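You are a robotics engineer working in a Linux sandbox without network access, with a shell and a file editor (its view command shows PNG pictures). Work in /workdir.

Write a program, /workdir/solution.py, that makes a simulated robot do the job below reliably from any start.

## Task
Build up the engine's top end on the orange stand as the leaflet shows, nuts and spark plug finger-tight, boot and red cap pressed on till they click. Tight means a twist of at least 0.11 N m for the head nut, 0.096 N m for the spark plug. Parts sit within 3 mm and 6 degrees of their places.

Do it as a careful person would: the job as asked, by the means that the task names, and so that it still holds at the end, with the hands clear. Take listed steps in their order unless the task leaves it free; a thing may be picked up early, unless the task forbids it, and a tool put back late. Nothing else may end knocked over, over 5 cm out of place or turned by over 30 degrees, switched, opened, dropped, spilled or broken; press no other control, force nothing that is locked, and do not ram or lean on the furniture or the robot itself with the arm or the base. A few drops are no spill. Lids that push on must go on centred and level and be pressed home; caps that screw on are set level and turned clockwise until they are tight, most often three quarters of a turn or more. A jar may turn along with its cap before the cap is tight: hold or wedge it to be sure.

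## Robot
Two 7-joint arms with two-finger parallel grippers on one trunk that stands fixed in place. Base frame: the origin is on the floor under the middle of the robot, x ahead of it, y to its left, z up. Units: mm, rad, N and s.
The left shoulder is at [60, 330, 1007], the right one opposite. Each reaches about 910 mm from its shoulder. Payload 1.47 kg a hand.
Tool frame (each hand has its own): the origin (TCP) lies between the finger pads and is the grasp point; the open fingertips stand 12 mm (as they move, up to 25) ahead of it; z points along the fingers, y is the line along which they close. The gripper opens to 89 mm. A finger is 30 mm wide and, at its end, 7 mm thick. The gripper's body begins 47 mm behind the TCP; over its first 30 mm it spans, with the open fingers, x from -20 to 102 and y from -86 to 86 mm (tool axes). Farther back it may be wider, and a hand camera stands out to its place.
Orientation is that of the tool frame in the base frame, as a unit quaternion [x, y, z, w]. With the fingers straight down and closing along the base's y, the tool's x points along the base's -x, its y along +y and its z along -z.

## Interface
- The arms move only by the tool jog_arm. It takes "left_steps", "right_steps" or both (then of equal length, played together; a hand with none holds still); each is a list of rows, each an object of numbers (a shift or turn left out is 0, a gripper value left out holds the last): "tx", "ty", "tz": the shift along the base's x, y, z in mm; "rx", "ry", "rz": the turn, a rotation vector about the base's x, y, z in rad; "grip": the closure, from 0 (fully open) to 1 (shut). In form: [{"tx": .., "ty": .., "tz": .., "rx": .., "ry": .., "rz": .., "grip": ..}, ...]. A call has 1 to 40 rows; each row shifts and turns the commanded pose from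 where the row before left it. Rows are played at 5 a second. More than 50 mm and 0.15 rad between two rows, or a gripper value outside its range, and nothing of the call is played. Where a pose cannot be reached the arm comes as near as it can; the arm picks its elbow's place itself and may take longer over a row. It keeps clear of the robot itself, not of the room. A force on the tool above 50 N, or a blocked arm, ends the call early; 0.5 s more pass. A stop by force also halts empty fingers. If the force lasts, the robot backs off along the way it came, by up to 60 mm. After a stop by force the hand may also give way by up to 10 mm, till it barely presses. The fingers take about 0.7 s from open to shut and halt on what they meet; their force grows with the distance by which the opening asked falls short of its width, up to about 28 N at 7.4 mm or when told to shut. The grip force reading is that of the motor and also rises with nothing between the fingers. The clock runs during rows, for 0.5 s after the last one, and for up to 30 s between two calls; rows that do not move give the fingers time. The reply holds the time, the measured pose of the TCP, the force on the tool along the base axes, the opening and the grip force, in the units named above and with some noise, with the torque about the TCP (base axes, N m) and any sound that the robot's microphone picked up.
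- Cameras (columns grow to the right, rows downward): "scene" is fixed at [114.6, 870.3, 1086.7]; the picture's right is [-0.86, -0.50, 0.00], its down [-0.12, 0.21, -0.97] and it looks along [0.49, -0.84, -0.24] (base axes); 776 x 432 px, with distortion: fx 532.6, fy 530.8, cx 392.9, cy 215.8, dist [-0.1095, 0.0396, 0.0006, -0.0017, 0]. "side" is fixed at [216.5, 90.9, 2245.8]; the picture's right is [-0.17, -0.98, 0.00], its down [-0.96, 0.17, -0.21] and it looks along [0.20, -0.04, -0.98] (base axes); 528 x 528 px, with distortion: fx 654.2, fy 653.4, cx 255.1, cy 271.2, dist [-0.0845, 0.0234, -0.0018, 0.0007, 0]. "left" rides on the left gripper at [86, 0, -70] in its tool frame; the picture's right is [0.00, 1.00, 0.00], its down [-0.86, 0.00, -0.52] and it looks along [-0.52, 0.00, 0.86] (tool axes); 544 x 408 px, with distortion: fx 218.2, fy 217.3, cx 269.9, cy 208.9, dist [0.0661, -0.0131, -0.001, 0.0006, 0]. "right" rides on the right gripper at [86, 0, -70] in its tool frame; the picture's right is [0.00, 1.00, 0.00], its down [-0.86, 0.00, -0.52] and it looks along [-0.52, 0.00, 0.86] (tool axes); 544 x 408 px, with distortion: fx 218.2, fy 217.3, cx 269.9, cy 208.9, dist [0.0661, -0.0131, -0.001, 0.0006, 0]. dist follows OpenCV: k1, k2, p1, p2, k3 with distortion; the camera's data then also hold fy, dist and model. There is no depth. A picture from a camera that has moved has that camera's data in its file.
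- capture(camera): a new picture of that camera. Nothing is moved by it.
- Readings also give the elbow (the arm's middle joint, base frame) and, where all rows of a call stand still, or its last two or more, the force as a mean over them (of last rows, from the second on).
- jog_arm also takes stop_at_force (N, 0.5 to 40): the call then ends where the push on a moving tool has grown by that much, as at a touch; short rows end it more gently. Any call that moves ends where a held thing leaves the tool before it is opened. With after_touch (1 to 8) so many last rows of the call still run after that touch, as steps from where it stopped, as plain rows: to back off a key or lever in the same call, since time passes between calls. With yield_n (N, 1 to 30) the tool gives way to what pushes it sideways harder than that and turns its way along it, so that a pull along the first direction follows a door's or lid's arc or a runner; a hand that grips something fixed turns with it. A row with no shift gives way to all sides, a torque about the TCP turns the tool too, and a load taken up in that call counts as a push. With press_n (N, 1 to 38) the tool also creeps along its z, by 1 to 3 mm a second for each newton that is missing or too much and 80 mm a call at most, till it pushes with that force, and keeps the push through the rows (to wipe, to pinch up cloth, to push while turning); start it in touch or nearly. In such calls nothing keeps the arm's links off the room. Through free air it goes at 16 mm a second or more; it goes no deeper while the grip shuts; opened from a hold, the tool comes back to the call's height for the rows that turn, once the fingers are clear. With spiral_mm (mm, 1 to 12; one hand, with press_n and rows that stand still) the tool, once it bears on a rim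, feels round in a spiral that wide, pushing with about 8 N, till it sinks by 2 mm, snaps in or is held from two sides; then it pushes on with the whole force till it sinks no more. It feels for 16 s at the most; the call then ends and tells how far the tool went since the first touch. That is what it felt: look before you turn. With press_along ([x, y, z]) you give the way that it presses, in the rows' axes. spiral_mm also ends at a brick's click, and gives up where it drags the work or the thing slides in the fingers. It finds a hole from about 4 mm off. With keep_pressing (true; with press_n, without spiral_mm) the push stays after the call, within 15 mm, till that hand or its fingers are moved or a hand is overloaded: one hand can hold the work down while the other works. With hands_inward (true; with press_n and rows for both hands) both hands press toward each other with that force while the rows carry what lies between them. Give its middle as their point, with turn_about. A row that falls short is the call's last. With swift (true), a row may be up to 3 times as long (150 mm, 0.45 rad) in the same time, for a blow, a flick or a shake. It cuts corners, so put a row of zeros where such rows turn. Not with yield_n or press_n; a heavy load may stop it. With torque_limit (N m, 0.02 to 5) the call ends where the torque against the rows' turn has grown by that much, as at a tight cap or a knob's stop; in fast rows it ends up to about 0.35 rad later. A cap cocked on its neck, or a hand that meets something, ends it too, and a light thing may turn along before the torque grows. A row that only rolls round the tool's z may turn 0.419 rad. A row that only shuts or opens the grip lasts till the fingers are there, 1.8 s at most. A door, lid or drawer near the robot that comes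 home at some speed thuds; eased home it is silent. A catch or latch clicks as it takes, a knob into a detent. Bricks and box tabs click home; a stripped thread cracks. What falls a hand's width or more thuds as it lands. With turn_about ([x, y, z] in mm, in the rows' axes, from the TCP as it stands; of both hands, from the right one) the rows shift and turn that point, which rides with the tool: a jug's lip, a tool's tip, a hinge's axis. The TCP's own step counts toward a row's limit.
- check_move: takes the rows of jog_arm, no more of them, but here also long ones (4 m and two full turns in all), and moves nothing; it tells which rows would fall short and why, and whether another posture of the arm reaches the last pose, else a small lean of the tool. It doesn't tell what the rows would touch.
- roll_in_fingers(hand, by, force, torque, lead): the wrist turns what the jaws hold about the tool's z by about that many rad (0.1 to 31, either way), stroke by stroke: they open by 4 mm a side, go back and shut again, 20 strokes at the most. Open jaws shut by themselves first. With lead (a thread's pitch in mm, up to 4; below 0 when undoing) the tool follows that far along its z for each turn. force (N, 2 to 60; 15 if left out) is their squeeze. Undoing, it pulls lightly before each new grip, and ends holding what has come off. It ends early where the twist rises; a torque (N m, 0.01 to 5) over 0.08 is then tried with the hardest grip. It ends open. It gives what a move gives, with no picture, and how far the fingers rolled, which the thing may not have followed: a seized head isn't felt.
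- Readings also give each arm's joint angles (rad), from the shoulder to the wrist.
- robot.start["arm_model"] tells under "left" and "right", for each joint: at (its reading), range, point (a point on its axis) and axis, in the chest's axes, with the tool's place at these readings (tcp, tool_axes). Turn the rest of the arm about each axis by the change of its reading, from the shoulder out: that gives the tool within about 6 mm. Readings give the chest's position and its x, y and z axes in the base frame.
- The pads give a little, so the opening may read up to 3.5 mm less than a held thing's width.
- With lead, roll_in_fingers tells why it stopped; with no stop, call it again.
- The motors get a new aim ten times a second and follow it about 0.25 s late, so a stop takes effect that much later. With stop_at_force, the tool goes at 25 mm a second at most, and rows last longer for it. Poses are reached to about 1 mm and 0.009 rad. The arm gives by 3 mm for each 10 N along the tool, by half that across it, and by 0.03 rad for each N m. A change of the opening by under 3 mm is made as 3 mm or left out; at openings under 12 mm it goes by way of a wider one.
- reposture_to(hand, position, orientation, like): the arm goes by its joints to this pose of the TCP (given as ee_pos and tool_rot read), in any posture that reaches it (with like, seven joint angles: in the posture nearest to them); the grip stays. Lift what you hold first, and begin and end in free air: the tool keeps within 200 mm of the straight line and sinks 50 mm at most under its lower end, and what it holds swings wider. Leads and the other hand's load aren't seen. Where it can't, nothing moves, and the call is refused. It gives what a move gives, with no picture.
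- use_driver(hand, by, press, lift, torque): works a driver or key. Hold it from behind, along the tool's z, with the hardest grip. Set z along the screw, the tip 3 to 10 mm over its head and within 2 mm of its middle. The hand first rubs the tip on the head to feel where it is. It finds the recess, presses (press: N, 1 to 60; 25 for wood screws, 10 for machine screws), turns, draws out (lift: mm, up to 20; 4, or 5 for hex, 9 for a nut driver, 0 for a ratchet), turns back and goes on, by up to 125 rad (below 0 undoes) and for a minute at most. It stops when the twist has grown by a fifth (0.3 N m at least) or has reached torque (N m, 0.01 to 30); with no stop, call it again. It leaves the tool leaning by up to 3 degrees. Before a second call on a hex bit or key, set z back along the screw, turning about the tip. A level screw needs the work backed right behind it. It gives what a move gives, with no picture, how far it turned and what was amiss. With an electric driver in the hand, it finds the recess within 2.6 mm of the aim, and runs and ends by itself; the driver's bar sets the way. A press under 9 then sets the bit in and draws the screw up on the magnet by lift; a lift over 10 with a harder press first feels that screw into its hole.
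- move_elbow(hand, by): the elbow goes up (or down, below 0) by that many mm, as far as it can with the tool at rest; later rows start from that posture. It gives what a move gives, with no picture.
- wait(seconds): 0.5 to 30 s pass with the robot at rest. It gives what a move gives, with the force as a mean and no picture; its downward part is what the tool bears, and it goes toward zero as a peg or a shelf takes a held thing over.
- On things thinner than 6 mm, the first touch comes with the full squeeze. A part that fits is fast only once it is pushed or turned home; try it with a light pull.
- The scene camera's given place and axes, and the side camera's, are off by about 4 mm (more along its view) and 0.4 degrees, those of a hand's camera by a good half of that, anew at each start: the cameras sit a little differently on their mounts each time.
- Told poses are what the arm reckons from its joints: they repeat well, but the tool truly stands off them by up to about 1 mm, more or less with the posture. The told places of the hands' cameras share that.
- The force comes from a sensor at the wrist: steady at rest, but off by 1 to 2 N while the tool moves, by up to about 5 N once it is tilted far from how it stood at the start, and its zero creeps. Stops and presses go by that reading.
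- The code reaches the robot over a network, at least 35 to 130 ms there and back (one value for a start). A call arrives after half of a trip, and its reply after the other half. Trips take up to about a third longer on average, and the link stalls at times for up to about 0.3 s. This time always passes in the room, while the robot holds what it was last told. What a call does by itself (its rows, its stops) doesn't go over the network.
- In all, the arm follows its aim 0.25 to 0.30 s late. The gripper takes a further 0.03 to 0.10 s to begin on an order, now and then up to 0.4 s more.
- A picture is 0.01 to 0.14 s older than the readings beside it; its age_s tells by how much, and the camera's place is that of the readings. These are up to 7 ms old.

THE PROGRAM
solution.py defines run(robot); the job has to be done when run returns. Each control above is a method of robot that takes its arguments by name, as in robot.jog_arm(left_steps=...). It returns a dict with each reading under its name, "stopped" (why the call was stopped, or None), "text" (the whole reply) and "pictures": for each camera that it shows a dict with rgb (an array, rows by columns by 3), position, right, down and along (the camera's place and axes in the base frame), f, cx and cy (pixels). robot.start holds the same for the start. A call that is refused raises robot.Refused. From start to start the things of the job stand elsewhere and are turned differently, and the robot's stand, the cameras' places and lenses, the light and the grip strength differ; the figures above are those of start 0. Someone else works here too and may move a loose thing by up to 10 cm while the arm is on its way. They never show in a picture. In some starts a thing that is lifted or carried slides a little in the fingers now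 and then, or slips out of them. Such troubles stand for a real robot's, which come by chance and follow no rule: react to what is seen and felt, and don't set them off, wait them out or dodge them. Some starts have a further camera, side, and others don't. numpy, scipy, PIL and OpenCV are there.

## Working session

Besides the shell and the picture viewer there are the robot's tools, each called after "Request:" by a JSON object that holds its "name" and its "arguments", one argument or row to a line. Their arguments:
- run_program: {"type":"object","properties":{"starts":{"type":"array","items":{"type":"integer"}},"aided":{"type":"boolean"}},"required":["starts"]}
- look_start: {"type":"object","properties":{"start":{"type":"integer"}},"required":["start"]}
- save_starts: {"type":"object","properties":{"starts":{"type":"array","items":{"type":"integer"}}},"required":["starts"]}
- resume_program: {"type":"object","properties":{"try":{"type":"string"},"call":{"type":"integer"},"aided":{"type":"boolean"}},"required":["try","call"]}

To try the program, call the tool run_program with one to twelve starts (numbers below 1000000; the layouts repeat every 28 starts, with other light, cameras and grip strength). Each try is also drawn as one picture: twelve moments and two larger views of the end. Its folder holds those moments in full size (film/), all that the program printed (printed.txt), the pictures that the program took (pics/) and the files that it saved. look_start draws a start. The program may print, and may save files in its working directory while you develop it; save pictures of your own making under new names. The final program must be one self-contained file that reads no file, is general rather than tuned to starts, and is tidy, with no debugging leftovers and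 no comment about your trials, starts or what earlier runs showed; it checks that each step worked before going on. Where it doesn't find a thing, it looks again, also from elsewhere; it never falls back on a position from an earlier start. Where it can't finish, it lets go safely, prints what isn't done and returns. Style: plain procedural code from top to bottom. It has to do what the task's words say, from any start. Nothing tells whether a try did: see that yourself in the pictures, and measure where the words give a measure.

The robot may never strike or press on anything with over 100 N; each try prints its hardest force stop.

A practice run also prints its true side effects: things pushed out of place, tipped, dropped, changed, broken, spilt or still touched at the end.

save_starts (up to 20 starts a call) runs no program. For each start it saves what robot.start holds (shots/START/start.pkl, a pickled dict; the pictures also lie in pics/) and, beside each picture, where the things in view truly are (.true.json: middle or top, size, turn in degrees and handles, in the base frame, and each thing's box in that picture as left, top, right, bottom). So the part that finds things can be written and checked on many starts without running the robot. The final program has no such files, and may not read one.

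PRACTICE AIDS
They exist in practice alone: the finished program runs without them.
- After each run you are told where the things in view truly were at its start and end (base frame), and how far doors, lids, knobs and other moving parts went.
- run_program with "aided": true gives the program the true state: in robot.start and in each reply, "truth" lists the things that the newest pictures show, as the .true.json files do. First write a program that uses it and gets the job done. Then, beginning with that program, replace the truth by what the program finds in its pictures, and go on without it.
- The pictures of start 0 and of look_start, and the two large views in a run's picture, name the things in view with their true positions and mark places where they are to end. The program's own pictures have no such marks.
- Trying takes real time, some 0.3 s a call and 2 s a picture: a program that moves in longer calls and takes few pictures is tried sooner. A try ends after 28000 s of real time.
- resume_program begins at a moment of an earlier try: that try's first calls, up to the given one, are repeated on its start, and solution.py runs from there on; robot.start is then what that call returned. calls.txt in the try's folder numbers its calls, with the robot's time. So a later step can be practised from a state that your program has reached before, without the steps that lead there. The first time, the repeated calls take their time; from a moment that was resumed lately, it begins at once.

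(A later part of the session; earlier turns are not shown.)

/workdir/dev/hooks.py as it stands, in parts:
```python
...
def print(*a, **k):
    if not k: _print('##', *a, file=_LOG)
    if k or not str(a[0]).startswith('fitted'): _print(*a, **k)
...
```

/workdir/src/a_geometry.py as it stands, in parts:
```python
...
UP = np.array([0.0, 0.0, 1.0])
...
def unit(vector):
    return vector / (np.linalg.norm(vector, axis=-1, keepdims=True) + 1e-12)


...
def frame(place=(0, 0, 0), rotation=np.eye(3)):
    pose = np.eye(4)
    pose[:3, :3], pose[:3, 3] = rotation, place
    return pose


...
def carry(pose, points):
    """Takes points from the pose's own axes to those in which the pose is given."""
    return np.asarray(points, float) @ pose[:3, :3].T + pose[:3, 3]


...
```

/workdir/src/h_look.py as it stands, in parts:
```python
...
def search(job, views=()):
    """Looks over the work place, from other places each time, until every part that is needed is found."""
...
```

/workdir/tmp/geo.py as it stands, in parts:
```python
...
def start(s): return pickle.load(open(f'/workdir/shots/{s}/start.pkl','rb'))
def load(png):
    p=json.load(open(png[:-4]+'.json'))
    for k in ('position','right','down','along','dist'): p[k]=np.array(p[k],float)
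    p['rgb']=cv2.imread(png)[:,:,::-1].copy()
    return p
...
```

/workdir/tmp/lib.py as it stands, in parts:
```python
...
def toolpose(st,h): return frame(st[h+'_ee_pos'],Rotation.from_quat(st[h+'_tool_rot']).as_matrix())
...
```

```bash
cd /workdir/tmp; grep -v "^ *plan\|^ *look" ../runs/045_start156/log.txt | cut -c1-190 | grep -v "sweep" | awk 'NR>14' | head -130
```

```text
   SET_ASIDE
   .155 r j11 [ 390.5 -400.4 1027.3] ln0 tw12 F [-0.1, 0.4, -0.5] Mz 0.0 op 89.0 J [-0.1  1.3 -0.1] 
   .157 l j10 [453.5 343.  810.1] ln31 tw-1 F [0.2, -0.5, -0.2] Mz 0.05 op 89.0 J [-0.1 -0.3  0. ] 
   again cap 0.51 [516.4 341.4 764.1] az-157.2 tilt90.0 d [ 0.9 -2.  -0.5] 
  MAKE_ROOM
   SET_ASIDE
   SET_ASIDE
    .163 l j14 [505.7 385.5 835.5] ln0 tw66 F [-0.2, -0.7, 0.0] Mz 0.01 op 33.6 J [0.1 0.7 1.1] 
    again boot 0.81 [504.1 381.9 758.5] az71.7 tilt90.0 d [-0.5 -0.2  1.5] 
    .164 l j1 [505.6 385.5 835.2] ln0 tw65 F [-0.3, -0.7, -0.2] Mz 0.0 op 33.6 J [0.1 0.7 1. ] 
    .166 l j10 [505.4 385.5 799.3] ln0 tw65 F [0.0, -0.7, -0.1] Mz 0.0 op 33.6 J [0.2 0.6 1. ] 
    again boot 0.78 [504.3 382.  758.5] az71.4 tilt90.0 d [ 0.2  0.1 -0. ] 
    .168 l j7 [505.5 385.8 774.4] ln1 tw65 F [-0.2, -0.7, -0.2] Mz 0.0 op 33.6 J [0.3 0.6 0.9] 
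    .169 l j1 [505.6 385.8 774.6] ln0 tw65 F [0.1, -0.8, 0.6] Mz 0.01 op 13.1 J [0.3 0.6 0.9] 
    .171 l j4 [505.2 385.7 821.1] ln0 tw65 F [-0.2, -0.9, -0.6] Mz -0.01 op 13.1 J [0.1 0.7 1. ] 
    LAY_DOWN
     .174 l j10 [425.6 510.  798.9] ln0 tw4 F [-0.1, -0.7, -0.1] Mz 0.0 op 13.1 J [ 0.1  0.6 -0. ] 
     .174 l j1 [425.9 510.2 794.8] ln0 tw4 F [0.0, -0.4, 0.2] Mz 0.01 op 13.1 J [ 0.1  0.6 -0. ] 
     .177 l j6 [425.6 510.3 774.6] ln0 tw4 F [0.5, -0.8, 0.4] Mz 0.02 op 13.1 J [ 0.2  0.5 -0.1] stopped in row 6 (left hand): FORCE
     .179 l j6 [425.2 510.5 814.4] ln0 tw4 F [0.0, -0.8, 0.0] Mz 0.01 op 26.9 J [0.1 0.6 0. ] 
  .185 l j28 [502.8 335.6 844.3] ln7 tw-158 F [0.1, -0.4, -0.2] Mz 0.01 op 44.8 J [-0.1  0.6 -2.7] 
  again cap 0.88 [515.7 341.8 762.8] az22.1 tilt92.0 d [-0.6  0.4 -1.3] 
## the cap can't be taken as it lies; trying again
  MAKE_ROOM
   SET_ASIDE
    .192 l j27 [502.9 335.4 842.7] ln7 tw21 F [0.0, -0.7, -0.2] Mz 0.01 op 44.8 J [-0.1  0.6  0.5] 
    again cap 0.85 [515.2 341.8 764.1] az21.6 tilt90.0 d [-0.6 -0.1  1.3] 
    .193 l j1 [500.3 336.6 842.5] ln7 tw21 F [0.0, -0.6, 0.0] Mz 0.01 op 44.8 J [-0.1  0.6  0.4] 
    .195 l j9 [500.3 336.4 808.6] ln7 tw21 F [0.1, -0.7, 0.3] Mz 0.03 op 44.8 J [-0.   0.4  0.4] 
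    again cap 0.84 [515.5 341.4 764.2] az22.2 tilt90.0 d [ 0.3 -0.4  0. ] 
    .196 l j1 [501.5 335.6 806.6] ln8 tw21 F [-0.3, -0.6, 0.1] Mz 0.03 op 44.5 J [-0.1  0.4  0.4] 
    .198 l j6 [501.9 335.2 784.2] ln8 tw21 F [-0.1, -0.7, 0.2] Mz 0.01 op 44.5 J [0.  0.4 0.4] 
    .200 l j1 [501.8 335.2 784. ] ln8 tw21 F [-0.1, -0.7, 0.1] Mz 0.02 op 30.7 J [0.  0.4 0.4] 
    .201 l j4 [501.3 336.1 830.5] ln8 tw21 F [0.2, -0.7, -0.5] Mz 0.02 op 30.7 J [-0.1  0.5  0.4] 
    LAY_DOWN
     .205 l j18 [ 450.9 -237.8  809. ] ln7 tw-4 F [0.2, -0.4, 0.1] Mz 0.0 op 30.7 J [-0.1  0.9 -0. ] 
     .206 l j1 [ 450.9 -237.1  804.6] ln8 tw-5 F [0.1, -0.8, 0.0] Mz 0.01 op 30.7 J [-0.1  0.9 -0. ] 
     .208 l j6 [ 451.2 -236.9  783.3] ln8 tw-5 F [0.5, -0.8, 0.3] Mz 0.01 op 30.7 J [-0.1  0.8 -0. ] stopped in row 6 (left hand): FORCE
     .210 l j6 [ 450.6 -236.7  822.8] ln8 tw-5 F [0.3, -0.8, -0.2] Mz 0.01 op 38.1 J [-0.1  0.9 -0. ] 
  .215 l j19 [ 390.7  400.1 1026.8] ln0 tw-12 F [0.3, -0.7, 0.3] Mz 0.0 op 38.1 J [-0.1  1.3 -0.1] 
  .218 r j12 [ 462.4 -258.5  842.6] ln0 tw-70 F [-0.2, -0.3, -0.3] Mz 0.0 op 44.5 J [0.  0.7 1.2] 
  again cap 0.97 [ 460.1 -250.8  765.7] az-58.3 tilt85.8 d [ 2.1 -0.8  1.6] 
  .219 r j1 [ 465.  -258.   842.6] ln0 tw-68 F [0.0, -0.3, -0.5] Mz -0.01 op 44.5 J [-0.   0.7  1.2] 
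  .221 r j9 [ 465.4 -257.9  808.3] ln0 tw-68 F [0.1, 0.1, -0.8] Mz 0.0 op 44.5 J [-0.   0.6  1.2] 
  again cap 0.96 [ 459.8 -250.9  765.3] az-58.4 tilt85.0 d [-0.3 -0.1 -0.4] 
  .222 r j1 [ 464.7 -259.   806.1] ln0 tw-68 F [-0.2, -0.1, -0.3] Mz 0.0 op 44.5 J [-0.   0.6  1.2] 
  .224 r j6 [ 464.3 -258.9  783.8] ln0 tw-68 F [0.1, 0.0, -0.3] Mz 0.0 op 44.5 J [-0.   0.5  1.2] 
  .225 r j1 [ 464.3 -258.9  784. ] ln0 tw-68 F [-0.3, -0.1, 0.1] Mz 0.0 op 30.7 J [-0.   0.5  1.2] 
  .226 r j4 [ 463.6 -259.   829.5] ln0 tw-68 F [0.0, -0.1, -0.3] Mz -0.01 op 30.7 J [-0.   0.7  1.2] 
  .232 r j21 [532.3 112.1 841.1] ln85 tw-2 F [0.0, 0.8, -2.7] Mz -0.08 op 30.7 J [-0.2 -1.3 -0.9] 
  load 0.63/0.69/0.70 d [ 0.1 -0.1  0.1] a0.6 [545.5 124.  830.4] 
  engine 0.86 0.82 [618.6 120.4 739.7] az-92.4 tilt0.0 raw [618.6 120.5 739.6] az-92.4 tilt0.1
  .232 r j1 [533.1 111.4 838.3] ln84 tw-1 F [-0.4, 0.7, -2.7] Mz -0.12 op 30.7 J [-0.2 -1.3 -0.9] 
  .233 r j1 [532.  111.7 838.3] ln84 tw-1 F [-0.4, 0.5, -2.4] Mz -0.09 op 30.7 J [-0.2 -1.3 -0.9] 
  .234 r j1 [533.1 111.  838.2] ln84 tw-1 F [0.0, 0.6, -2.5] Mz -0.06 op 30.7 J [-0.2 -1.3 -0.9] 
  .235 r j1 [532.2 111.6 838.5] ln84 tw-1 F [-0.4, 0.7, -2.2] Mz -0.12 op 30.7 J [-0.2 -1.3 -0.9] 
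  lower to 821.7
   .236 r j4 [530.1 113.9 835.8] ln85 tw-2 F [-0.6, 0.4, -1.6] Mz -0.1 op 30.7 J [-0.2 -1.3 -0.9] the right forearm leant on something, up to 35 N | hardest press of base, trunk or arm so fa
   .237 r j4 [528.8 114.9 836.9] ln85 tw-2 F [-0.5, 0.4, -2.2] Mz -0.09 op 30.7 J [-0.2 -1.3 -0.9] the right forearm leant on something, up to 33 N | hardest press of base, trunk or arm so f
   .238 r j3 [526.8 117.2 838. ] ln85 tw-2 F [-0.8, 0.3, -1.8] Mz -0.11 op 30.7 J [-0.2 -1.3 -0.9] the right forearm leant on something, up to 62 N | hardest press of base, trunk or arm so f
   .239 r j3 [526.1 118.  838.9] ln86 tw-2 F [-0.3, 0.4, -2.2] Mz -0.06 op 30.7 J [-0.2 -1.3 -0.9] the right forearm leant on something, up to 38 N | hardest press of base, trunk or arm so f
  lowered False
  .240 r j1 [527.5 117.3 839.9] ln86 tw-2 F [-0.6, 0.4, -2.3] Mz -0.11 op 30.7 J [-0.2 -1.3 -0.9] the right forearm leant on something, up to 10 N | hardest press of base, trunk or arm so fa
  .242 r j5 [532.  111.4 840.4] ln84 tw-1 F [-0.6, 0.5, -2.0] Mz -0.11 op 30.7 J [-0.2 -1.3 -0.9] hardest press of base, trunk or arm so far: 55 N | stops so far: 4
  load 0.64/0.71/0.71 d [ 0.3 -0.   0.3] a0.7 [545.1 123.6 829.7] 
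  engine 0.85 0.83 [618.6 120.4 739.7] az-92.4 tilt0.0 raw [618.6 120.6 739.7] az-92.4 tilt0.1
  .243 r j1 [532.3 111.8 838.1] ln84 tw-1 F [-0.6, 0.6, -2.5] Mz -0.11 op 30.7 J [-0.2 -1.3 -0.9] hardest press of base, trunk or arm so far: 55 N | stops so far: 4
  .243 r j1 [533.2 111.1 838.8] ln83 tw-0 F [-0.7, 0.3, -2.1] Mz -0.11 op 30.7 J [-0.2 -1.3 -0.9] hardest press of base, trunk or arm so far: 55 N | stops so far: 4
  .244 r j1 [532.6 111.3 837.5] ln84 tw-0 F [-0.4, 0.6, -2.0] Mz -0.1 op 30.7 J [-0.2 -1.3 -0.9] hardest press of base, trunk or arm so far: 55 N | stops so far: 4
  lower to 821.6
   .245 r j4 [531.1 112.1 837.2] ln84 tw-0 F [-0.2, 0.7, -2.0] Mz -0.09 op 30.7 J [-0.2 -1.3 -0.9] the right forearm leant on something, up to 71 N | hardest press of base, trunk or arm so f
   .246 r j3 [530.4 113.4 839.2] ln85 tw-0 F [-0.1, 0.3, -2.5] Mz -0.04 op 30.7 J [-0.2 -1.3 -0.9] the right forearm leant on something, up to 55 N | hardest press of base, trunk or arm so f
   .248 r j3 [529.7 114.7 840.9] ln85 tw-0 F [-0.2, 0.6, -2.6] Mz -0.08 op 30.7 J [-0.2 -1.3 -0.9] the right forearm leant on something, up to 55 N | hardest press of base, trunk or arm so f
  lowered False
  .248 r j1 [529.7 114.8 840.8] ln85 tw-0 F [-0.2, 0.5, -2.5] Mz -0.08 op 30.7 J [-0.2 -1.3 -0.9] the right forearm leant on something, up to 18 N | hardest press of base, trunk or arm so fa
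  .250 r j5 [533.7 110.6 838.9] ln84 tw0 F [-0.3, 0.6, -2.3] Mz -0.09 op 30.7 J [-0.2 -1.3 -0.9] the right forearm leant on something, up to 14 N | hardest press of base, trunk or arm so far
  load 0.72/0.74/0.74 d [-0.1  0.1 -0.2] a0.5 [546.7 122.5 827.9] 
  engine 0.85 0.83 [618.8 120.1 739.7] az-92.4 tilt0.0 raw [618.7 120.2 739.7] az-92.4 tilt0.1
  .251 r j1 [532.3 111.4 838.9] ln83 tw-1 F [-0.8, 0.8, -2.3] Mz -0.16 op 30.7 J [-0.2 -1.3 -0.9] hardest press of base, trunk or arm so far: 69 N | stops so far: 7
  .252 r j1 [533.5 110.6 838.2] ln83 tw-0 F [-0.5, 0.7, -2.0] Mz -0.13 op 30.7 J [-0.2 -1.3 -0.9] hardest press of base, trunk or arm so far: 69 N | stops so far: 7
  .252 r j1 [532.7 111.8 839.3] ln83 tw-0 F [-0.3, 0.3, -2.2] Mz -0.07 op 30.7 J [-0.2 -1.3 -0.9] hardest press of base, trunk or arm so far: 69 N | stops so far: 7
  .253 r j1 [533.5 111.  838. ] ln83 tw0 F [-0.2, 0.1, -2.2] Mz -0.05 op 30.7 J [-0.2 -1.3 -0.9] hardest press of base, trunk or arm so far: 69 N | stops so far: 7
  lower to 821.9
   .255 r j4 [531.8 112.9 835.2] ln84 tw-0 F [-0.5, 0.4, -1.8] Mz -0.09 op 30.7 J [-0.2 -1.3 -0.9] the right forearm leant on something, up to 53 N | hardest press of base, trunk or arm so f
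   .256 r j4 [530.9 113.8 836.1] ln84 tw-0 F [-0.3, 0.1, -2.3] Mz -0.04 op 30.7 J [-0.2 -1.3 -0.9] the right forearm leant on something, up to 54 N | hardest press of base, trunk or arm so f
   .257 r j3 [530.2 115.9 838.6] ln85 tw-0 F [-0.4, 0.6, -2.4] Mz -0.1 op 30.7 J [-0.2 -1.3 -0.9] the right forearm leant on something, up to 55 N | hardest press of base, trunk or arm so fa
   .258 r j3 [528.9 117.2 840.2] ln85 tw-0 F [-0.7, 0.2, -1.7] Mz -0.09 op 30.7 J [-0.2 -1.3 -0.8] the right forearm leant on something, up to 55 N | hardest press of base, trunk or arm so f
  lowered False
  .259 r j1 [529.1 117.  840.4] ln85 tw-0 F [-0.5, 0.8, -2.1] Mz -0.14 op 30.7 J [-0.2 -1.3 -0.8] the right forearm leant on something, up to 21 N | hardest press of base, trunk or arm so fa
## the cap doesn't go into its place; trying again
  LAY_DOWN
   .264 r j21 [ 465.7 -259.   807.9] ln0 tw-68 F [-0.3, 0.0, -0.1] Mz -0.01 op 30.7 J [-0.   0.6  1.2] the right forearm leant on something, up to 13 N | hardest press of base, trunk or arm 
   .264 r j1 [ 464.  -259.6  804.6] ln0 tw-68 F [0.0, -0.1, -0.6] Mz 0.0 op 30.7 J [-0.   0.6  1.2] hardest press of base, trunk or arm so far: 69 N | stops so far: 11
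   .266 r j6 [ 464.1 -259.3  784.2] ln0 tw-68 F [-0.1, 0.2, 0.2] Mz 0.01 op 30.7 J [-0.1  0.5  1.2] hardest press of base, trunk or arm so far: 69 N | stops so far: 11 | stopped in row 6 (ri
   .268 r j6 [ 463.2 -259.   823.1] ln0 tw-68 F [0.1, -0.2, -0.5] Mz 0.0 op 38.1 J [-0.   0.6  1.2] hardest press of base, trunk or arm so far: 69 N | stops so far: 11
  .270 r j6 [ 469.5 -256.8  845.4] ln15 tw-70 F [-0.2, -0.1, -0.1] Mz 0.0 op 44.8 J [-0.1  1.1  1.3] hardest press of base, trunk or arm so far: 69 N | stops so far: 11
  again cap 0.91 [ 458.4 -251.2  764.2] az-56.8 tilt90.0 d [-1.2  0.1 -0.9] 
  .271 r j1 [ 467.5 -256.   845.3] ln15 tw-67 F [0.3, 0.4, -0.3] Mz 0.01 op 44.8 J [-0.1  1.1  1.3] hardest press of base, trunk or arm so far: 69 N | stops so far: 11
  .274 r j10 [ 467.9 -255.6  807.7] ln15 tw-67 F [-0.2, -0.1, -0.3] Mz 0.01 op 44.8 J [-0.2  1.   1.3] hardest press of base, trunk or arm so far: 69 N | stops so far: 11
  again cap 0.87 [ 458.3 -251.2  764.2] az-57.8 tilt90.0 d [-0.1 -0.   0. ] 
  .275 r j1 [ 472.1 -253.7  806. ] ln15 tw-68 F [-0.5, 0.1, 0.0] Mz 0.02 op 44.8 J [-0.2  0.9  1.3] hardest press of base, trunk or arm so far: 69 N | stops so far: 11
  .277 r j6 [ 467.2 -256.4  784.6] ln15 tw-68 F [0.0, 0.0, -0.5] Mz 0.0 op 44.8 J [-0.2  0.9  1.4] hardest press of base, trunk or arm so far: 69 N | stops so far: 11
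  .278 r j1 [ 467.2 -256.4  784.5] ln15 tw-68 F [-0.3, 0.2, -0.5] Mz 0.01 op 30.7 J [-0.2  0.9  1.4] hardest press of base, trunk or arm so far: 69 N | stops so far: 11
  .279 r j4 [ 471.3 -254.6  829.7] ln15 tw-68 F [-0.5, -0.5, -0.4] Mz -0.01 op 30.7 J [-0.1  1.   1.3] hardest press of base, trunk or arm so far: 69 N | stops so far: 11
  .285 r j23 [522.8 111.3 875.2] ln90 tw-1 F [-0.5, 0.6, -2.3] Mz -0.11 op 30.7 J [-0.3 -1.4 -0.9] the right forearm leant on something, up to 48 N | hardest press of base, trunk or arm so f
## the arm was stopped on its way; trying again
  LAY_DOWN
   .291 r j23 [ 467.  -256.6  809.9] ln15 tw-68 F [-0.3, -0.4, -0.2] Mz 0.0 op 30.7 J [-0.1  0.9  1.3] hardest press of base, trunk or arm so far: 69 N | stops so far: 12
   .292 r j1 [ 467.4 -256.3  804.8] ln15 tw-68 F [-0.2, -0.1, 0.0] Mz 0.01 op 30.7 J [-0.1  0.9  1.3] hardest press of base, trunk or arm so far: 69 N | stops so far: 12
   .294 r j6 [ 467.2 -256.4  783.9] ln15 tw-68 F [0.1, -0.2, 0.3] Mz 0.0 op 30.7 J [-0.2  0.9  1.3] hardest press of base, trunk or arm so far: 69 N | stops so far: 12 | stopped in row 6 (ri
   .296 r j6 [ 475.1 -250.8  822.5] ln15 tw-68 F [0.0, 0.1, -0.4] Mz 0.0 op 38.1 J [-0.1  1.   1.3] hardest press of base, trunk or arm so far: 69 N | stops so far: 12
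  .298 r j6 [ 463.2 -259.3  842.4] ln0 tw-67 F [0.2, -0.1, -0.3] Mz 0.0 op 44.8 J [0.  0.7 1.2] hardest press of base, trunk or arm so far: 69 N | stops so far: 12
  again cap 0.90 [ 457.7 -250.7  764.1] az-58.0 tilt90.0 d [-0.1  0.9 -0.1] 
  .299 r j1 [ 462.5 -259.   842.3] ln0 tw-68 F [0.0, -0.4, 0.0] Mz 0.0 op 44.8 J [-0.   0.7  1.2] hardest press of base, trunk or arm so far: 69 N | stops so far: 12
  .301 r j9 [ 462.4 -258.4  806.1] ln0 tw-68 F [-0.3, -0.2, -0.7] Mz 0.0 op 44.8 J [-0.   0.6  1.2] hardest press of base, trunk or arm so far: 69 N | stops so far: 12
  again cap 0.85 [ 457.7 -250.5  764.2] az-58.3 tilt90.0 d [0.  0.2 0. ] 
  .303 r j6 [ 462.4 -259.4  782.2] ln0 tw-68 F [0.2, 0.1, -0.2] Mz 0.0 op 44.8 J [-0.   0.5  1.2] hardest press of base, trunk or arm so far: 69 N | stops so far: 12
  .305 r j1 [ 462.7 -258.7  782.4] ln0 tw-68 F [-0.2, 0.0, 0.2] Mz 0.0 op 30.7 J [-0.   0.5  1.2] hardest press of base, trunk or arm so far: 69 N | stops so far: 12
  .306 r j4 [ 462.2 -258.4  829.1] ln0 tw-68 F [-0.4, -0.1, -0.4] Mz 0.0 op 30.7 J [-0.   0.7  1.2] hardest press of base, trunk or arm so far: 69 N | stops so far: 12
  .312 r j21 [532.  111.1 861.9] ln90 tw-0 F [-0.7, 1.1, -2.0] Mz -0.17 op 30.7 J [-0.3 -1.3 -0.9] the right forearm leant on something, up to 54 N | hardest press of base, trunk or arm so f
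## the arm was stopped on its way; trying again
  LAY_DOWN
   .317 r j21 [ 463.7 -259.9  806.2] ln0 tw-68 F [-0.3, 0.0, -0.1] Mz 0.0 op 30.7 J [ 2.2 -1.  -1.1] the right forearm leant on something, up to 15 N | hardest press of base, trunk or arm so
   .317 r j1 [ 462.7 -259.4  801.9] ln0 tw-68 F [-0.4, 0.3, -0.2] Mz 0.0 op 30.7 J [ 2.2 -1.  -1.1] hardest press of base, trunk or arm so far: 69 N | stops so far: 13
   .320 r j6 [ 461.8 -259.7  782.6] ln0 tw-68 F [0.1, -0.4, -0.1] Mz 0.0 op 30.7 J [ 2.2 -1.  -1.1] hardest press of base, trunk or arm so far: 69 N | stops so far: 13 | stopped in row 6 (ri
   .321 r j6 [ 462.  -259.1  821.8] ln0 tw-68 F [0.1, -0.1, -0.4] Mz -0.01 op 37.8 J [ 2.2 -1.1 -1.2] hardest press of base, trunk or arm so far: 69 N | stops so far: 13
  MAKE_ROOM
   SET_ASIDE
    .325 r j12 [ 390.1 -400.2 1027.1] ln0 tw12 F [0.0, -0.1, -0.1] Mz 0.0 op 37.8 J [ 2.4 -1.6 -2.5] hardest press of base, trunk or arm so far: 69 N | stops so far: 13
    UNTANGLE
```

```bash
cd /workdir/tmp; W=170 ./lg 043_start151 STEP | grep -v "plan cap None" | head -60
```

```text
 STEP 0 cap t 161.8 real 167
 search {'cap': 1}
 MAKE_ROOM
 SET_ASIDE
## the cap can't be taken as it lies; trying again
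 MAKE_ROOM
 SET_ASIDE
## the cap can't be taken as it lies; trying again
 MAKE_ROOM
 SET_ASIDE
#14 again cap 0.97 [541.6 295.3 758.] az-7.4 tilt179.5 d [-0.2 -0.2 0.1]
 MAKE_ROOM
 SET_ASIDE
## the cap can't be taken as it lies; trying again
 MAKE_ROOM
 SET_ASIDE
 LAY_DOWN
 .287 r j6 [508.4 286.7 779.] ln61 tw15 F [-0.4, -0.1, -0.3] Mz -0.05 op 31.0 @5: FORCE
 .288 r j3 [508.3 286.7 779.] ln61 tw15 F [-0.2, 0.1, -0.5] Mz -0.03 op 31.0 @2: FORCE
 UNTANGLE
#19 again cap 0.96 [524.6 301.3 766.3] az60.4 tilt84.4 d [4.6 -3.7 1.9]
#20 again cap 0.97 [524.6 301.1 766.] az60.7 tilt84.6 d [-0.1 -0.1 -0.3]
#21 load 0.65/0.68/0.68 d [-0.3 0.2 -0.3] a0.0 [589.9 96.5 829.6]
 lower to 822.4
 .325 l j4 [574.1 104.1 825.1] ln85 tw2 F [-2.8, 1.6, 1.9] Mz 0.04 op 31.0 
 .332 l j3 [573.3 104.9 821.8] ln89 tw1 F [-2.4, 0.3, 0.0] Mz 0.07 op 31.0 went [-0.9, 0.9, -2.7] | heard: snap | @3: SANK
 lowered True
#22 seen cap ['0.94/1.00', '0.32/1.00'] [-0. 0.1 0.9] az-0.1 tilt3.0
## OK cap
 plan head gasket None
## 0 None
```

```bash
cd /workdir/runs; grep -c "leant on" */log.txt | grep -v ":0"; grep -h "hardest press" */log.txt | grep -v "forearm leant" | sed 's/.*J \[[^]]*\]//' | sed 's/[0-9]\+/N/g' | sort | uniq -c | sort -rn | head; echo; cat 0{2,3}*/log.txt | grep -E "^ *\.[0-9]+ " | python3 -c "
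import sys,re,numpy as np
R=[]
for l in sys.stdin:
    m=re.search(r'\[ *([-\d.]+) +([-\d.]+) +([-\d.]+) *\] ln(\d+) tw([-\d]+).* J \[ *([-\d.]+) +([-\d.]+) +([-\d.]+)',l)
    if m: R.append([float(x) for x in m.groups()])
R=np.array(R);w=R[:,2]+247*np.cos(np.radians(R[:,3]));print(len(R))
for lo in range(820,1000,20):
    s=(w>=lo)&(w<lo+20);print(lo,s.sum(),s.any() and (R[s,3].min(),R[s,3].max(),R[s,6].min(),R[s,6].max()))
"; python - <<'E'
import pickle,glob,numpy as np
for f in sorted(glob.glob('/workdir/runs/045_start156/look*.pkl'))[-22:]:
    d=pickle.load(open(f,'rb'));n=d['job']['now'];print(f[-7:-4],d['why'][-1:],n['right_ee_pos'],n['right_elbow'],n['right_joint angles'])
E
```

```text
045_start156/log.txt:19
     60  hardest press of base, trunk or arm so far: N N | stops so far: N
      3  hardest press of base, trunk or arm so far: N N | stops so far: N | stopped in row N (right hand): FORCE
      3  hardest press of base, trunk or arm so far: N N | stops so far: N | stopped in row N (left hand): FORCE
      1  the left tool went since the first touch: [-N.N, N.N, -N.N] | heard: snap | hardest press of base, trunk or arm so far: N N | stops so far: N | stopped in row N (left hand): it sank and bears again

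27474
820 1 (np.float64(90.0), np.float64(90.0), np.float64(1.1), np.float64(1.1))
840 2 (np.float64(98.0), np.float64(105.0), np.float64(1.1), np.float64(1.6))
860 8 (np.float64(68.0), np.float64(105.0), np.float64(-1.6), np.float64(1.6))
880 39 (np.float64(68.0), np.float64(105.0), np.float64(-1.7), np.float64(1.6))
900 73 (np.float64(68.0), np.float64(101.0), np.float64(-1.6), np.float64(2.1))
920 573 (np.float64(53.0), np.float64(102.0), np.float64(-1.6), np.float64(2.1))
940 172 (np.float64(53.0), np.float64(100.0), np.float64(-1.6), np.float64(1.8))
960 335 (np.float64(33.0), np.float64(100.0), np.float64(-1.5), np.float64(2.1))
980 247 (np.float64(2.0), np.float64(97.0), np.float64(-1.5), np.float64(1.8))
012 ['look_again'] [390.5, -400.3, 1027.5] [-32.1, -343.8, 1290.0] [0.038, -0.489, -0.202, 2.318, -0.096, 1.309, -0.115]
013 ['look_again'] [390.5, -400.3, 1027.4] [-32.1, -343.8, 1290.0] [0.038, -0.489, -0.202, 2.318, -0.096, 1.309, -0.115]
014 ['look_again'] [390.5, -400.3, 1027.5] [-32.1, -343.8, 1290.0] [0.038, -0.489, -0.202, 2.318, -0.096, 1.309, -0.115]
015 ['look_again'] [390.5, -400.3, 1027.4] [-32.1, -343.8, 1290.0] [0.038, -0.489, -0.202, 2.318, -0.096, 1.309, -0.115]
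016 ['look_again'] [390.5, -400.3, 1027.5] [-32.1, -343.8, 1290.0] [0.038, -0.489, -0.202, 2.318, -0.096, 1.309, -0.115]
017 ['look_again'] [462.4, -258.5, 842.6] [110.1, -321.0, 1300.0] [0.044, -0.005, 0.133, 2.443, 0.0, 0.698, 1.225]
018 ['look_again'] [465.4, -257.9, 808.3] [137.9, -320.0, 1294.2] [0.045, 0.093, 0.131, 2.449, -0.03, 0.606, 1.216]
019 ['line_up'] [532.3, 112.1, 841.1] [351.9, -279.1, 1035.9] [0.031, 1.363, 0.915, 2.03, -0.204, -1.304, -0.89]
020 ['line_up'] [532.0, 111.4, 840.4] [351.9, -282.1, 1041.9] [0.024, 1.342, 0.906, 2.044, -0.201, -1.281, -0.876]
021 ['line_up'] [533.7, 110.6, 838.9] [350.9, -281.8, 1045.0] [0.026, 1.33, 0.895, 2.046, -0.195, -1.271, -0.871]
022 ['look_again'] [469.5, -256.8, 845.4] [163.0, -317.0, 1286.1] [0.028, 0.182, 0.192, 2.162, -0.124, 1.056, 1.342]
023 ['look_again'] [467.9, -255.6, 807.7] [181.9, -316.1, 1277.9] [0.037, 0.251, 0.188, 2.197, -0.162, 0.953, 1.33]
024 ['look_again'] [463.2, -259.3, 842.4] [112.0, -321.0, 1300.0] [0.052, 0.003, 0.119, 2.433, 0.003, 0.71, 1.173]
025 ['look_again'] [462.4, -258.4, 806.1] [136.8, -318.9, 1293.9] [0.058, 0.087, 0.119, 2.466, -0.023, 0.586, 1.206]
026 ['look_again'] [389.9, -399.7, 1026.8] [-34.0, -339.2, 1289.0] [0.0, -0.496, -0.171, 2.328, -0.082, 1.299, -0.129]
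027 ['look_again'] [389.9, -399.8, 1026.8] [-34.0, -339.2, 1289.0] [0.0, -0.496, -0.171, 2.328, -0.082, 1.299, -0.129]
028 ['look_again'] [389.9, -399.7, 1026.7] [-34.0, -339.2, 1289.0] [0.0, -0.496, -0.171, 2.328, -0.082, 1.299, -0.129]
029 ['look_again'] [389.9, -399.7, 1026.8] [-34.0, -339.2, 1289.0] [0.0, -0.496, -0.171, 2.328, -0.082, 1.299, -0.129]
030 ['line_up'] [389.9, -399.7, 1026.8] [-34.0, -339.2, 1289.0] [0.0, -0.496, -0.171, 2.328, -0.082, 1.299, -0.129]
031 ['line_up'] [513.3, 106.9, 1005.5] [154.0, -264.8, 1282.1] [0.41, 0.225, 0.44, 1.854, -0.538, 0.653, 0.808]
032 ['line_up'] [389.3, -400.0, 1026.6] [-32.0, -333.0, 1289.9] [-0.045, -0.49, -0.134, 2.328, -0.065, 1.3, -0.15]
033 ['check_seat'] [389.3, -400.0, 1026.5] [-32.0, -333.0, 1289.9] [-0.045, -0.49, -0.134, 2.327, -0.065, 1.3, -0.15]
```

```bash
cd /workdir/tmp; cat > k1.py <<'E'
from lib import *
st=geo.start(0);AM=st['arm_model']
def fk(h,q):
    m=AM[h];J=m['joints'] if 'joints' in m else m;T=np.eye(4);P=[];A=[]
    for j,a in zip(J,q):
        p=np.array(j['point'],float);ax=np.array(j['axis'],float)
        P.append(carry(T,p));A.append(T[:3,:3]@ax)
        T=T@frame(p,Rotation.from_rotvec(ax*(a-j['at'])).as_matrix())@frame(-p)
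    return np.array(P),np.array(A),carry(T,m['tcp'])
print({k:(v if k!='joints' else v[4:]) for k,v in AM['left'].items()})
import re
for f in sorted(glob.glob('../runs/03[38]_start*/log.txt'))+['../runs/045_start156/log.txt']:
    last=None;step=''
    for l in open(f):
        if 'STEP' in l: step=' '.join(l.split()[1:3])
        m=re.search(r'^ *\.\d+ (.) .* ln(\d+) ',l)
        if m: last=(m.group(1),int(m.group(2)))
        if l.strip().startswith('look ') and 'line_up' in l and last[1]>60:
            d=pickle.load(open(f[:-7]+'look%03d.pkl'%int(l.split()[1]),'rb'));n=d['job']['now'];h=d['shot']['hand']
            P,A,t=fk(h,n[h+'_joint angles']);c=np.array(n['chest position']);tp=toolpose(n,h);z=tp[:3,2]
            W=tp[:3,3]-247*z;C=P[5]+c;C=C+A[5]*((W-C)@A[5]);worst=W-76*unit(UP-z*z[2])
            if worst[2]<865: print(f[8:-8],step,h[0],'ln',last[1],'tcp',tp[:3,3].round(),'j6 %.1f'%n[h+'_joint angles'][5],'C',C.round(),'ax',A[5].round(1),'worst',worst[2].round())
E
OMP_NUM_THREADS=1 python k1.py
```

```text
{'at': [0.69255, -0.24836, -0.24417, 2.0916, -0.06178, 1.29277, -2.66826], 'range': [[-3.05433, 3.05433], [-2.02458, 2.05949], [-3.05433, 3.05433], [-0.05236, 3.15905], [-3.05433, 3.05433], [-1.65806, 3.10669], [-3.05433, 3.05433]], 'point': [[60.0, 330.0, 0.0], [60.0, 330.0, 0.0], [4.6, 376.0, 284.0], [50.7, 354.2, 296.5], [365.0, 198.9, 276.6], [365.0, 198.9, 276.6], [432.6, 164.4, 179.5]], 'axis': [[0.0, 0.0, -1.0], [0.6385, 0.7696, 0.0], [0.1892, -0.157, -0.9693], [0.4391, 0.8964, -0.0595], [-0.856, 0.4376, 0.2753], [0.4551, 0.8904, -0.0002], [0.0008, -0.0002, 1.0]], 'slides': [False, False, False, False, False, False, False], 'tcp': [432.5, 164.4, 29.7], 'tool_axes': [[-1.0, -0.0008, 0.0008], [-0.0008, 1.0, 0.0002], [-0.0008, 0.0002, -1.0]]}Traceback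 (most recent call last):
  File "/workdir/tmp/k1.py", line 20, in <module>
    P,A,t=fk(h,n[h+'_joint angles']);c=np.array(n['chest position']);tp=toolpose(n,h);z=tp[:3,2]
          ~~^^^^^^^^^^^^^^^^^^^^^^^^
  File "/workdir/tmp/k1.py", line 6, in fk
    p=np.array(j['point'],float);ax=np.array(j['axis'],float)
               ~^^^^^^^^^
TypeError: string indices must be integers, not 'str'
```

```bash
cd /workdir/tmp; python - <<'E'
s=open('k1.py').read()
s=s.replace("J=m['joints'] if 'joints' in m else m;","J=[dict(point=p,axis=a,at=t) for p,a,t in zip(m['point'],m['axis'],m['at'])];").replace("print({k:(v if k!='joints' else v[4:]) for k,v in AM['left'].items()})\n","")
open('k1.py','w').write(s)
E
OMP_NUM_THREADS=1 python k1.py
```

```text
033_start124 13 nut r ln 90 tcp [593.   4. 933.] j6 -1.3 C [355. -83. 884.] ax [-0.4  0.5  0.8] worst 857.0
033_start124 14 nut l ln 90 tcp [658.  99. 934.] j6 -0.2 C [473. 272. 884.] ax [ 0.6  0.4 -0.7] worst 858.0
033_start124 15 nut r ln 90 tcp [666.   1. 933.] j6 1.6 C [ 505. -196.  981.] ax [ 0.6 -0.3  0.8] worst 856.0
033_start124 16 nut l ln 105 tcp [584.  87. 930.] j6 -1.6 C [408. 245. 827.] ax [0.  0.6 0.8] worst 792.0
033_start124 16 nut l ln 99 tcp [583.  87. 932.] j6 -1.5 C [399. 252. 856.] ax [0.1 0.5 0.9] worst 819.0
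033_start125 13 nut r ln 90 tcp [560. -11. 933.] j6 -1.4 C [324. -99. 879.] ax [-0.4  0.6  0.7] worst 856.0
033_start125 14 nut l ln 90 tcp [627.  86. 936.] j6 -0.3 C [455. 268. 874.] ax [ 0.7  0.4 -0.6] worst 859.0
033_start125 15 nut r ln 90 tcp [633. -13. 933.] j6 1.4 C [ 480. -212.  996.] ax [ 0.7 -0.4  0.6] worst 858.0
033_start125 16 nut r ln 90 tcp [556.  60. 933.] j6 -0.9 C [336. -61. 874.] ax [-0.2  0.7 -0.6] worst 857.0
033_start127 14 nut l ln 90 tcp [594.  72. 933.] j6 1.6 C [415. 250. 991.] ax [-0.6 -0.4 -0.6] worst 857.0
033_start127 15 nut r ln 90 tcp [610. -26. 932.] j6 1.5 C [ 576. -276.  988.] ax [0.7 0.  0.7] worst 856.0
033_start127 16 nut l ln 90 tcp [524.  62. 932.] j6 -1.4 C [330. 226. 889.] ax [0.2 0.5 0.8] worst 856.0
033_start127 16 nut l ln 88 tcp [540.  71. 932.] j6 -1.6 C [561. 323. 874.] ax [0.9 0.  0.5] worst 865.0
033_start128 13 nut l ln 90 tcp [568.  92. 933.] j6 1.3 C [341. 198. 998.] ax [-0.3 -0.8  0.5] worst 855.0
033_start128 14 nut l ln 90 tcp [642. 168. 932.] j6 0.3 C [467. 354. 892.] ax [ 0.5  0.3 -0.8] worst 856.0
033_start128 15 nut l ln 90 tcp [641.  71. 933.] j6 2.1 C [ 459. -107.  978.] ax [ 0.5 -0.3  0.8] worst 856.0
033_start128 16 nut l ln 90 tcp [569. 159. 934.] j6 -1.4 C [354. 303. 929.] ax [0.  0.1 1. ] worst 858.0
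033_start129 13 nut r ln 90 tcp [660.  -8. 932.] j6 -0.5 C [ 519. -211.  857.] ax [-0.8  0.5  0.2] worst 855.0
033_start129 14 nut r ln 90 tcp [605.  84. 934.] j6 1.3 C [378. -25. 991.] ax [ 0.2 -0.7 -0.6] worst 858.0
033_start129 15 nut l ln 94 tcp [687.  90. 934.] j6 0.9 C [617. 338. 935.] ax [-0.3 -0.1 -1. ] worst 839.0
033_start129 16 nut l ln 90 tcp [591.  36. 933.] j6 -1.3 C [350. 115. 882.] ax [ 0.3  0.6 -0.7] worst 857.0
033_start130 6 dowel l ln 90 tcp [658. 103. 921.] j6 -0.2 C [456. 263. 930.] ax [-0.1 -0.1 -1. ] worst 845.0
033_start130 13 nut l ln 90 tcp [590.  20. 933.] j6 -1.2 C [352.  87. 858.] ax [0.2 0.9 0.3] worst 857.0
033_start130 15 nut r ln 90 tcp [663.   2. 933.] j6 -0.1 C [ 510. -197.  872.] ax [-0.7  0.4  0.6] worst 856.0
033_start130 16 nut r ln 90 tcp [588.  70. 932.] j6 -1.3 C [349. -16. 886.] ax [-0.3  0.5  0.8] worst 856.0
033_start131 2 dowel l ln 90 tcp [689. 194. 933.] j6 1.0 C [ 504.  359. 1003.] ax [-0.7 -0.6 -0.4] worst 857.0
033_start131 5 dowel l ln 90 tcp [633. 110. 936.] j6 -1.4 C [386. 147. 872.] ax [ 0.3  0.8 -0.5] worst 860.0
033_start131 5 dowel l ln 95 tcp [634. 111. 933.] j6 -1.5 C [393. 147. 846.] ax [ 0.3  0.8 -0.5] worst 835.0
033_start131 13 nut r ln 98 tcp [636.  90. 931.] j6 -1.3 C [479. -88. 829.] ax [-0.6  0.7 -0.4] worst 823.0
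033_start131 13 nut r ln 101 tcp [635.  90. 931.] j6 -1.4 C [479. -79. 814.] ax [-0.5  0.8 -0.4] worst 808.0
033_start131 13 nut r ln 90 tcp [638.  92. 933.] j6 0.9 C [ 440.  -57. 1009.] ax [ 0.6 -0.7  0.2] worst 857.0
033_start131 15 nut r ln 90 tcp [708.  99. 933.] j6 0.2 C [ 563. -111.  897.] ax [-0.4  0.2  0.9] worst 857.0
033_start131 16 nut r ln 90 tcp [622. 160. 935.] j6 1.1 C [427.  -4. 977.] ax [ 0.3 -0.5 -0.8] worst 857.0
033_start132 6 dowel l ln 90 tcp [705. 185. 926.] j6 0.3 C [526. 370. 948.] ax [-0.3 -0.1 -1. ] worst 850.0
033_start132 14 nut l ln 90 tcp [705. 186. 934.] j6 0.4 C [528. 372. 907.] ax [ 0.3  0.2 -0.9] worst 858.0
033_start132 15 nut r ln 90 tcp [702.  88. 933.] j6 0.6 C [ 557. -113. 1008.] ax [ 0.8 -0.5  0.2] worst 858.0
033_start132 16 nut r ln 90 tcp [632. 167. 933.] j6 1.2 C [403.  62. 991.] ax [ 0.2 -0.7 -0.7] worst 857.0
033_start132 17 plug l ln 105 tcp [660. 139. 956.] j6 -1.7 C [441. 130. 820.] ax [ 0.1  1.  -0.2] worst 818.0
033_start132 17 plug l ln 100 tcp [663. 138. 960.] j6 -1.6 C [432. 128. 845.] ax [ 0.1  1.  -0.3] worst 843.0
033_start133 5 dowel r ln 90 tcp [581. -10. 921.] j6 -1.5 C [ 404. -187.  857.] ax [-0.5  0.7 -0.6] worst 845.0
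033_start133 6 dowel l ln 90 tcp [663.  72. 926.] j6 1.6 C [533. 288. 983.] ax [-0.7 -0.3 -0.7] worst 850.0
033_start133 13 nut r ln 90 tcp [581. -13. 933.] j6 1.1 C [ 372. -143. 1009.] ax [ 0.6 -0.8  0.2] worst 857.0
033_start133 15 nut r ln 90 tcp [646. -25. 939.] j6 0.2 C [ 526. -247.  885.] ax [-0.6  0.5 -0.7] worst 864.0
033_start133 16 nut l ln 98 tcp [588.  71. 933.] j6 -1.4 C [401. 240. 874.] ax [0.  0.4 0.9] worst 824.0
033_start134 13 nut r ln 90 tcp [670. 133. 932.] j6 0.8 C [ 630. -121.  954.] ax [0.3 0.  1. ] worst 856.0
033_start134 14 nut l ln 90 tcp [710. 240. 932.] j6 0.2 C [506. 394. 896.] ax [ 0.4  0.3 -0.9] worst 856.0
033_start134 15 nut r ln 90 tcp [724. 142. 932.] j6 1.1 C [575. -63. 982.] ax [ 0.6 -0.2  0.8] worst 857.0
033_start134 16 nut l ln 90 tcp [656. 235. 933.] j6 2.1 C [570. 472. 985.] ax [-0.7 -0.1 -0.7] worst 857.0
033_start135 13 nut r ln 90 tcp [614.  62. 932.] j6 1.0 C [417. -91. 999.] ax [ 0.4 -0.7 -0.5] worst 858.0
033_start135 15 nut r ln 90 tcp [685.  53. 933.] j6 -0.7 C [ 552. -155.  856.] ax [-0.8  0.5  0.1] worst 856.0
033_start135 16 nut r ln 90 tcp [615. 131. 933.] j6 1.4 C [389.  11. 970.] ax [ 0.1 -0.5 -0.9] worst 856.0
038_start136 15 nut r ln 90 tcp [439.  65. 933.] j6 -1.4 C [202.  -5. 857.] ax [-0.3  1.   0. ] worst 857.0
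038_start136 16 nut r ln 90 tcp [514.  -8. 932.] j6 1.5 C [ 365. -207.  997.] ax [ 0.8 -0.4  0.5] worst 856.0
038_start137 13 nut r ln 90 tcp [583.  41. 933.] j6 -1.4 C [364. -73. 858.] ax [-0.5  0.9  0.1] worst 857.0
038_start137 15 nut r ln 90 tcp [645.  17. 934.] j6 1.1 C [ 445. -132. 1001.] ax [ 0.6 -0.6  0.5] worst 858.0
038_start137 16 nut r ln 90 tcp [597. 113. 933.] j6 1.2 C [350.  69. 995.] ax [ 0.  -0.8 -0.6] worst 857.0
038_start138 13 nut r ln 90 tcp [704. 119. 939.] j6 -1.0 C [496. -16. 866.] ax [-0.6  0.8  0.2] worst 865.0
038_start138 14 nut l ln 105 tcp [627. 189. 928.] j6 1.6 C [374. 238. 937.] ax [-0.2 -1.   0.1] worst 791.0
038_start138 15 nut l ln 90 tcp [706. 212. 932.] j6 0.6 C [546. 413. 923.] ax [ 0.1  0.  -1. ] worst 856.0
038_start138 16 nut r ln 90 tcp [642. 112. 935.] j6 -1.1 C [425.  -9. 865.] ax [-0.5  0.7  0.4] worst 859.0
038_start139 15 nut r ln 90 tcp [591.  75. 932.] j6 1.3 C [374. -53. 989.] ax [ 0.2 -0.7 -0.7] worst 856.0
038_start139 16 nut r ln 90 tcp [668.   4. 934.] j6 0.0 C [ 516. -196.  875.] ax [-0.7  0.3  0.7] worst 856.0
038_start140 13 nut r ln 90 tcp [586. -72. 933.] j6 -1.5 C [ 342. -123.  869.] ax [-0.3  0.8  0.5] worst 857.0
038_start140 15 nut r ln 90 tcp [660. -76. 933.] j6 1.6 C [ 514. -281.  989.] ax [ 0.7 -0.3  0.7] worst 856.0
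038_start140 16 nut r ln 90 tcp [578.  -8. 932.] j6 -1.5 C [333. -59. 869.] ax [-0.3  0.8  0.5] worst 856.0
038_start141 13 nut r ln 90 tcp [591.  11. 934.] j6 -1.4 C [369. -95. 856.] ax [-0.4  0.9  0. ] worst 856.0
038_start141 15 nut r ln 90 tcp [663.   0. 932.] j6 0.0 C [ 548. -220.  862.] ax [-0.8  0.5 -0.4] worst 857.0
038_start141 16 nut r ln 90 tcp [594.  80. 934.] j6 1.5 C [366. -36. 965.] ax [ 0.1 -0.4 -0.9] worst 858.0
038_start141 17 plug l ln 95 tcp [621.  57. 956.] j6 -1.5 C [390. 121. 860.] ax [ 0.3  0.9 -0.2] worst 858.0
038_start142 13 nut r ln 90 tcp [642.  42. 933.] j6 1.2 C [ 637. -213.  974.] ax [0.5 0.1 0.8] worst 857.0
038_start142 14 nut l ln 90 tcp [672. 151. 933.] j6 -0.1 C [542. 370. 887.] ax [0.4 0.4 0.8] worst 858.0
038_start142 15 nut r ln 90 tcp [695.  54. 933.] j6 0.2 C [ 556. -164.  907.] ax [-0.3  0.1  0.9] worst 857.0
038_start142 16 nut l ln 90 tcp [603. 127. 932.] j6 -1.4 C [381. 245. 876.] ax [0.2 0.7 0.7] worst 857.0
038_start143 13 nut l ln 90 tcp [614. 121. 932.] j6 -1.4 C [381. 205. 861.] ax [0.2 0.9 0.4] worst 855.0
038_start143 15 nut r ln 90 tcp [602.  42. 934.] j6 -1.3 C [377. -64. 863.] ax [-0.5  0.8  0.4] worst 857.0
038_start143 16 nut l ln 90 tcp [695. 120. 933.] j6 0.9 C [611. 364. 932.] ax [ 0. -0. -1.] worst 857.0
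038_start146 13 nut l ln 90 tcp [563.  82. 932.] j6 1.2 C [ 325.  147. 1007.] ax [-0.2 -1.   0.2] worst 857.0
038_start146 14 nut l ln 90 tcp [630. 164. 933.] j6 1.4 C [ 464.  349. 1000.] ax [-0.7 -0.5 -0.5] worst 857.0
038_start146 15 nut r ln 90 tcp [638.  65. 934.] j6 1.1 C [ 496. -141.  999.] ax [ 0.8 -0.4  0.5] worst 857.0
038_start146 16 nut r ln 90 tcp [561. 137. 933.] j6 1.2 C [ 338.   24. 1000.] ax [ 0.3 -0.8 -0.5] worst 857.0
038_start147 13 nut l ln 90 tcp [627.  99. 932.] j6 1.1 C [ 391.  171. 1007.] ax [-0.2 -0.9  0.2] worst 856.0
038_start147 14 nut l ln 90 tcp [696. 179. 933.] j6 0.2 C [509. 352. 898.] ax [ 0.4  0.2 -0.9] worst 857.0
038_start147 15 nut r ln 90 tcp [701.  80. 933.] j6 1.2 C [ 540. -114.  990.] ax [ 0.7 -0.4  0.7] worst 857.0
038_start147 16 nut r ln 90 tcp [625. 153. 933.] j6 -0.4 C [411.  10. 920.] ax [-0.1  0.2 -1. ] worst 858.0
038_start147 17 plug l ln 95 tcp [655. 132. 956.] j6 -1.3 C [432. 238. 880.] ax [0.1 0.7 0.7] worst 859.0
045_start156 0 cap r ln 85 tcp [532. 112. 841.] j6 -1.3 C [306. -10. 816.] ax [-0.4  0.5  0.8] worst 788.0
045_start156 0 cap r ln 84 tcp [532. 111. 840.] j6 -1.3 C [308. -15. 818.] ax [-0.4  0.5  0.8] worst 790.0
045_start156 0 cap r ln 84 tcp [534. 111. 839.] j6 -1.3 C [310. -17. 818.] ax [-0.4  0.5  0.8] worst 791.0
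045_start156 0 cap l ln 84 tcp [534. 135. 840.] j6 1.4 C [358. 297. 938.] ax [-0.7 -0.6 -0.3] worst 789.0
045_start156 0 cap l ln 84 tcp [535. 136. 840.] j6 1.5 C [356. 293. 940.] ax [-0.7 -0.6 -0.3] worst 792.0
```

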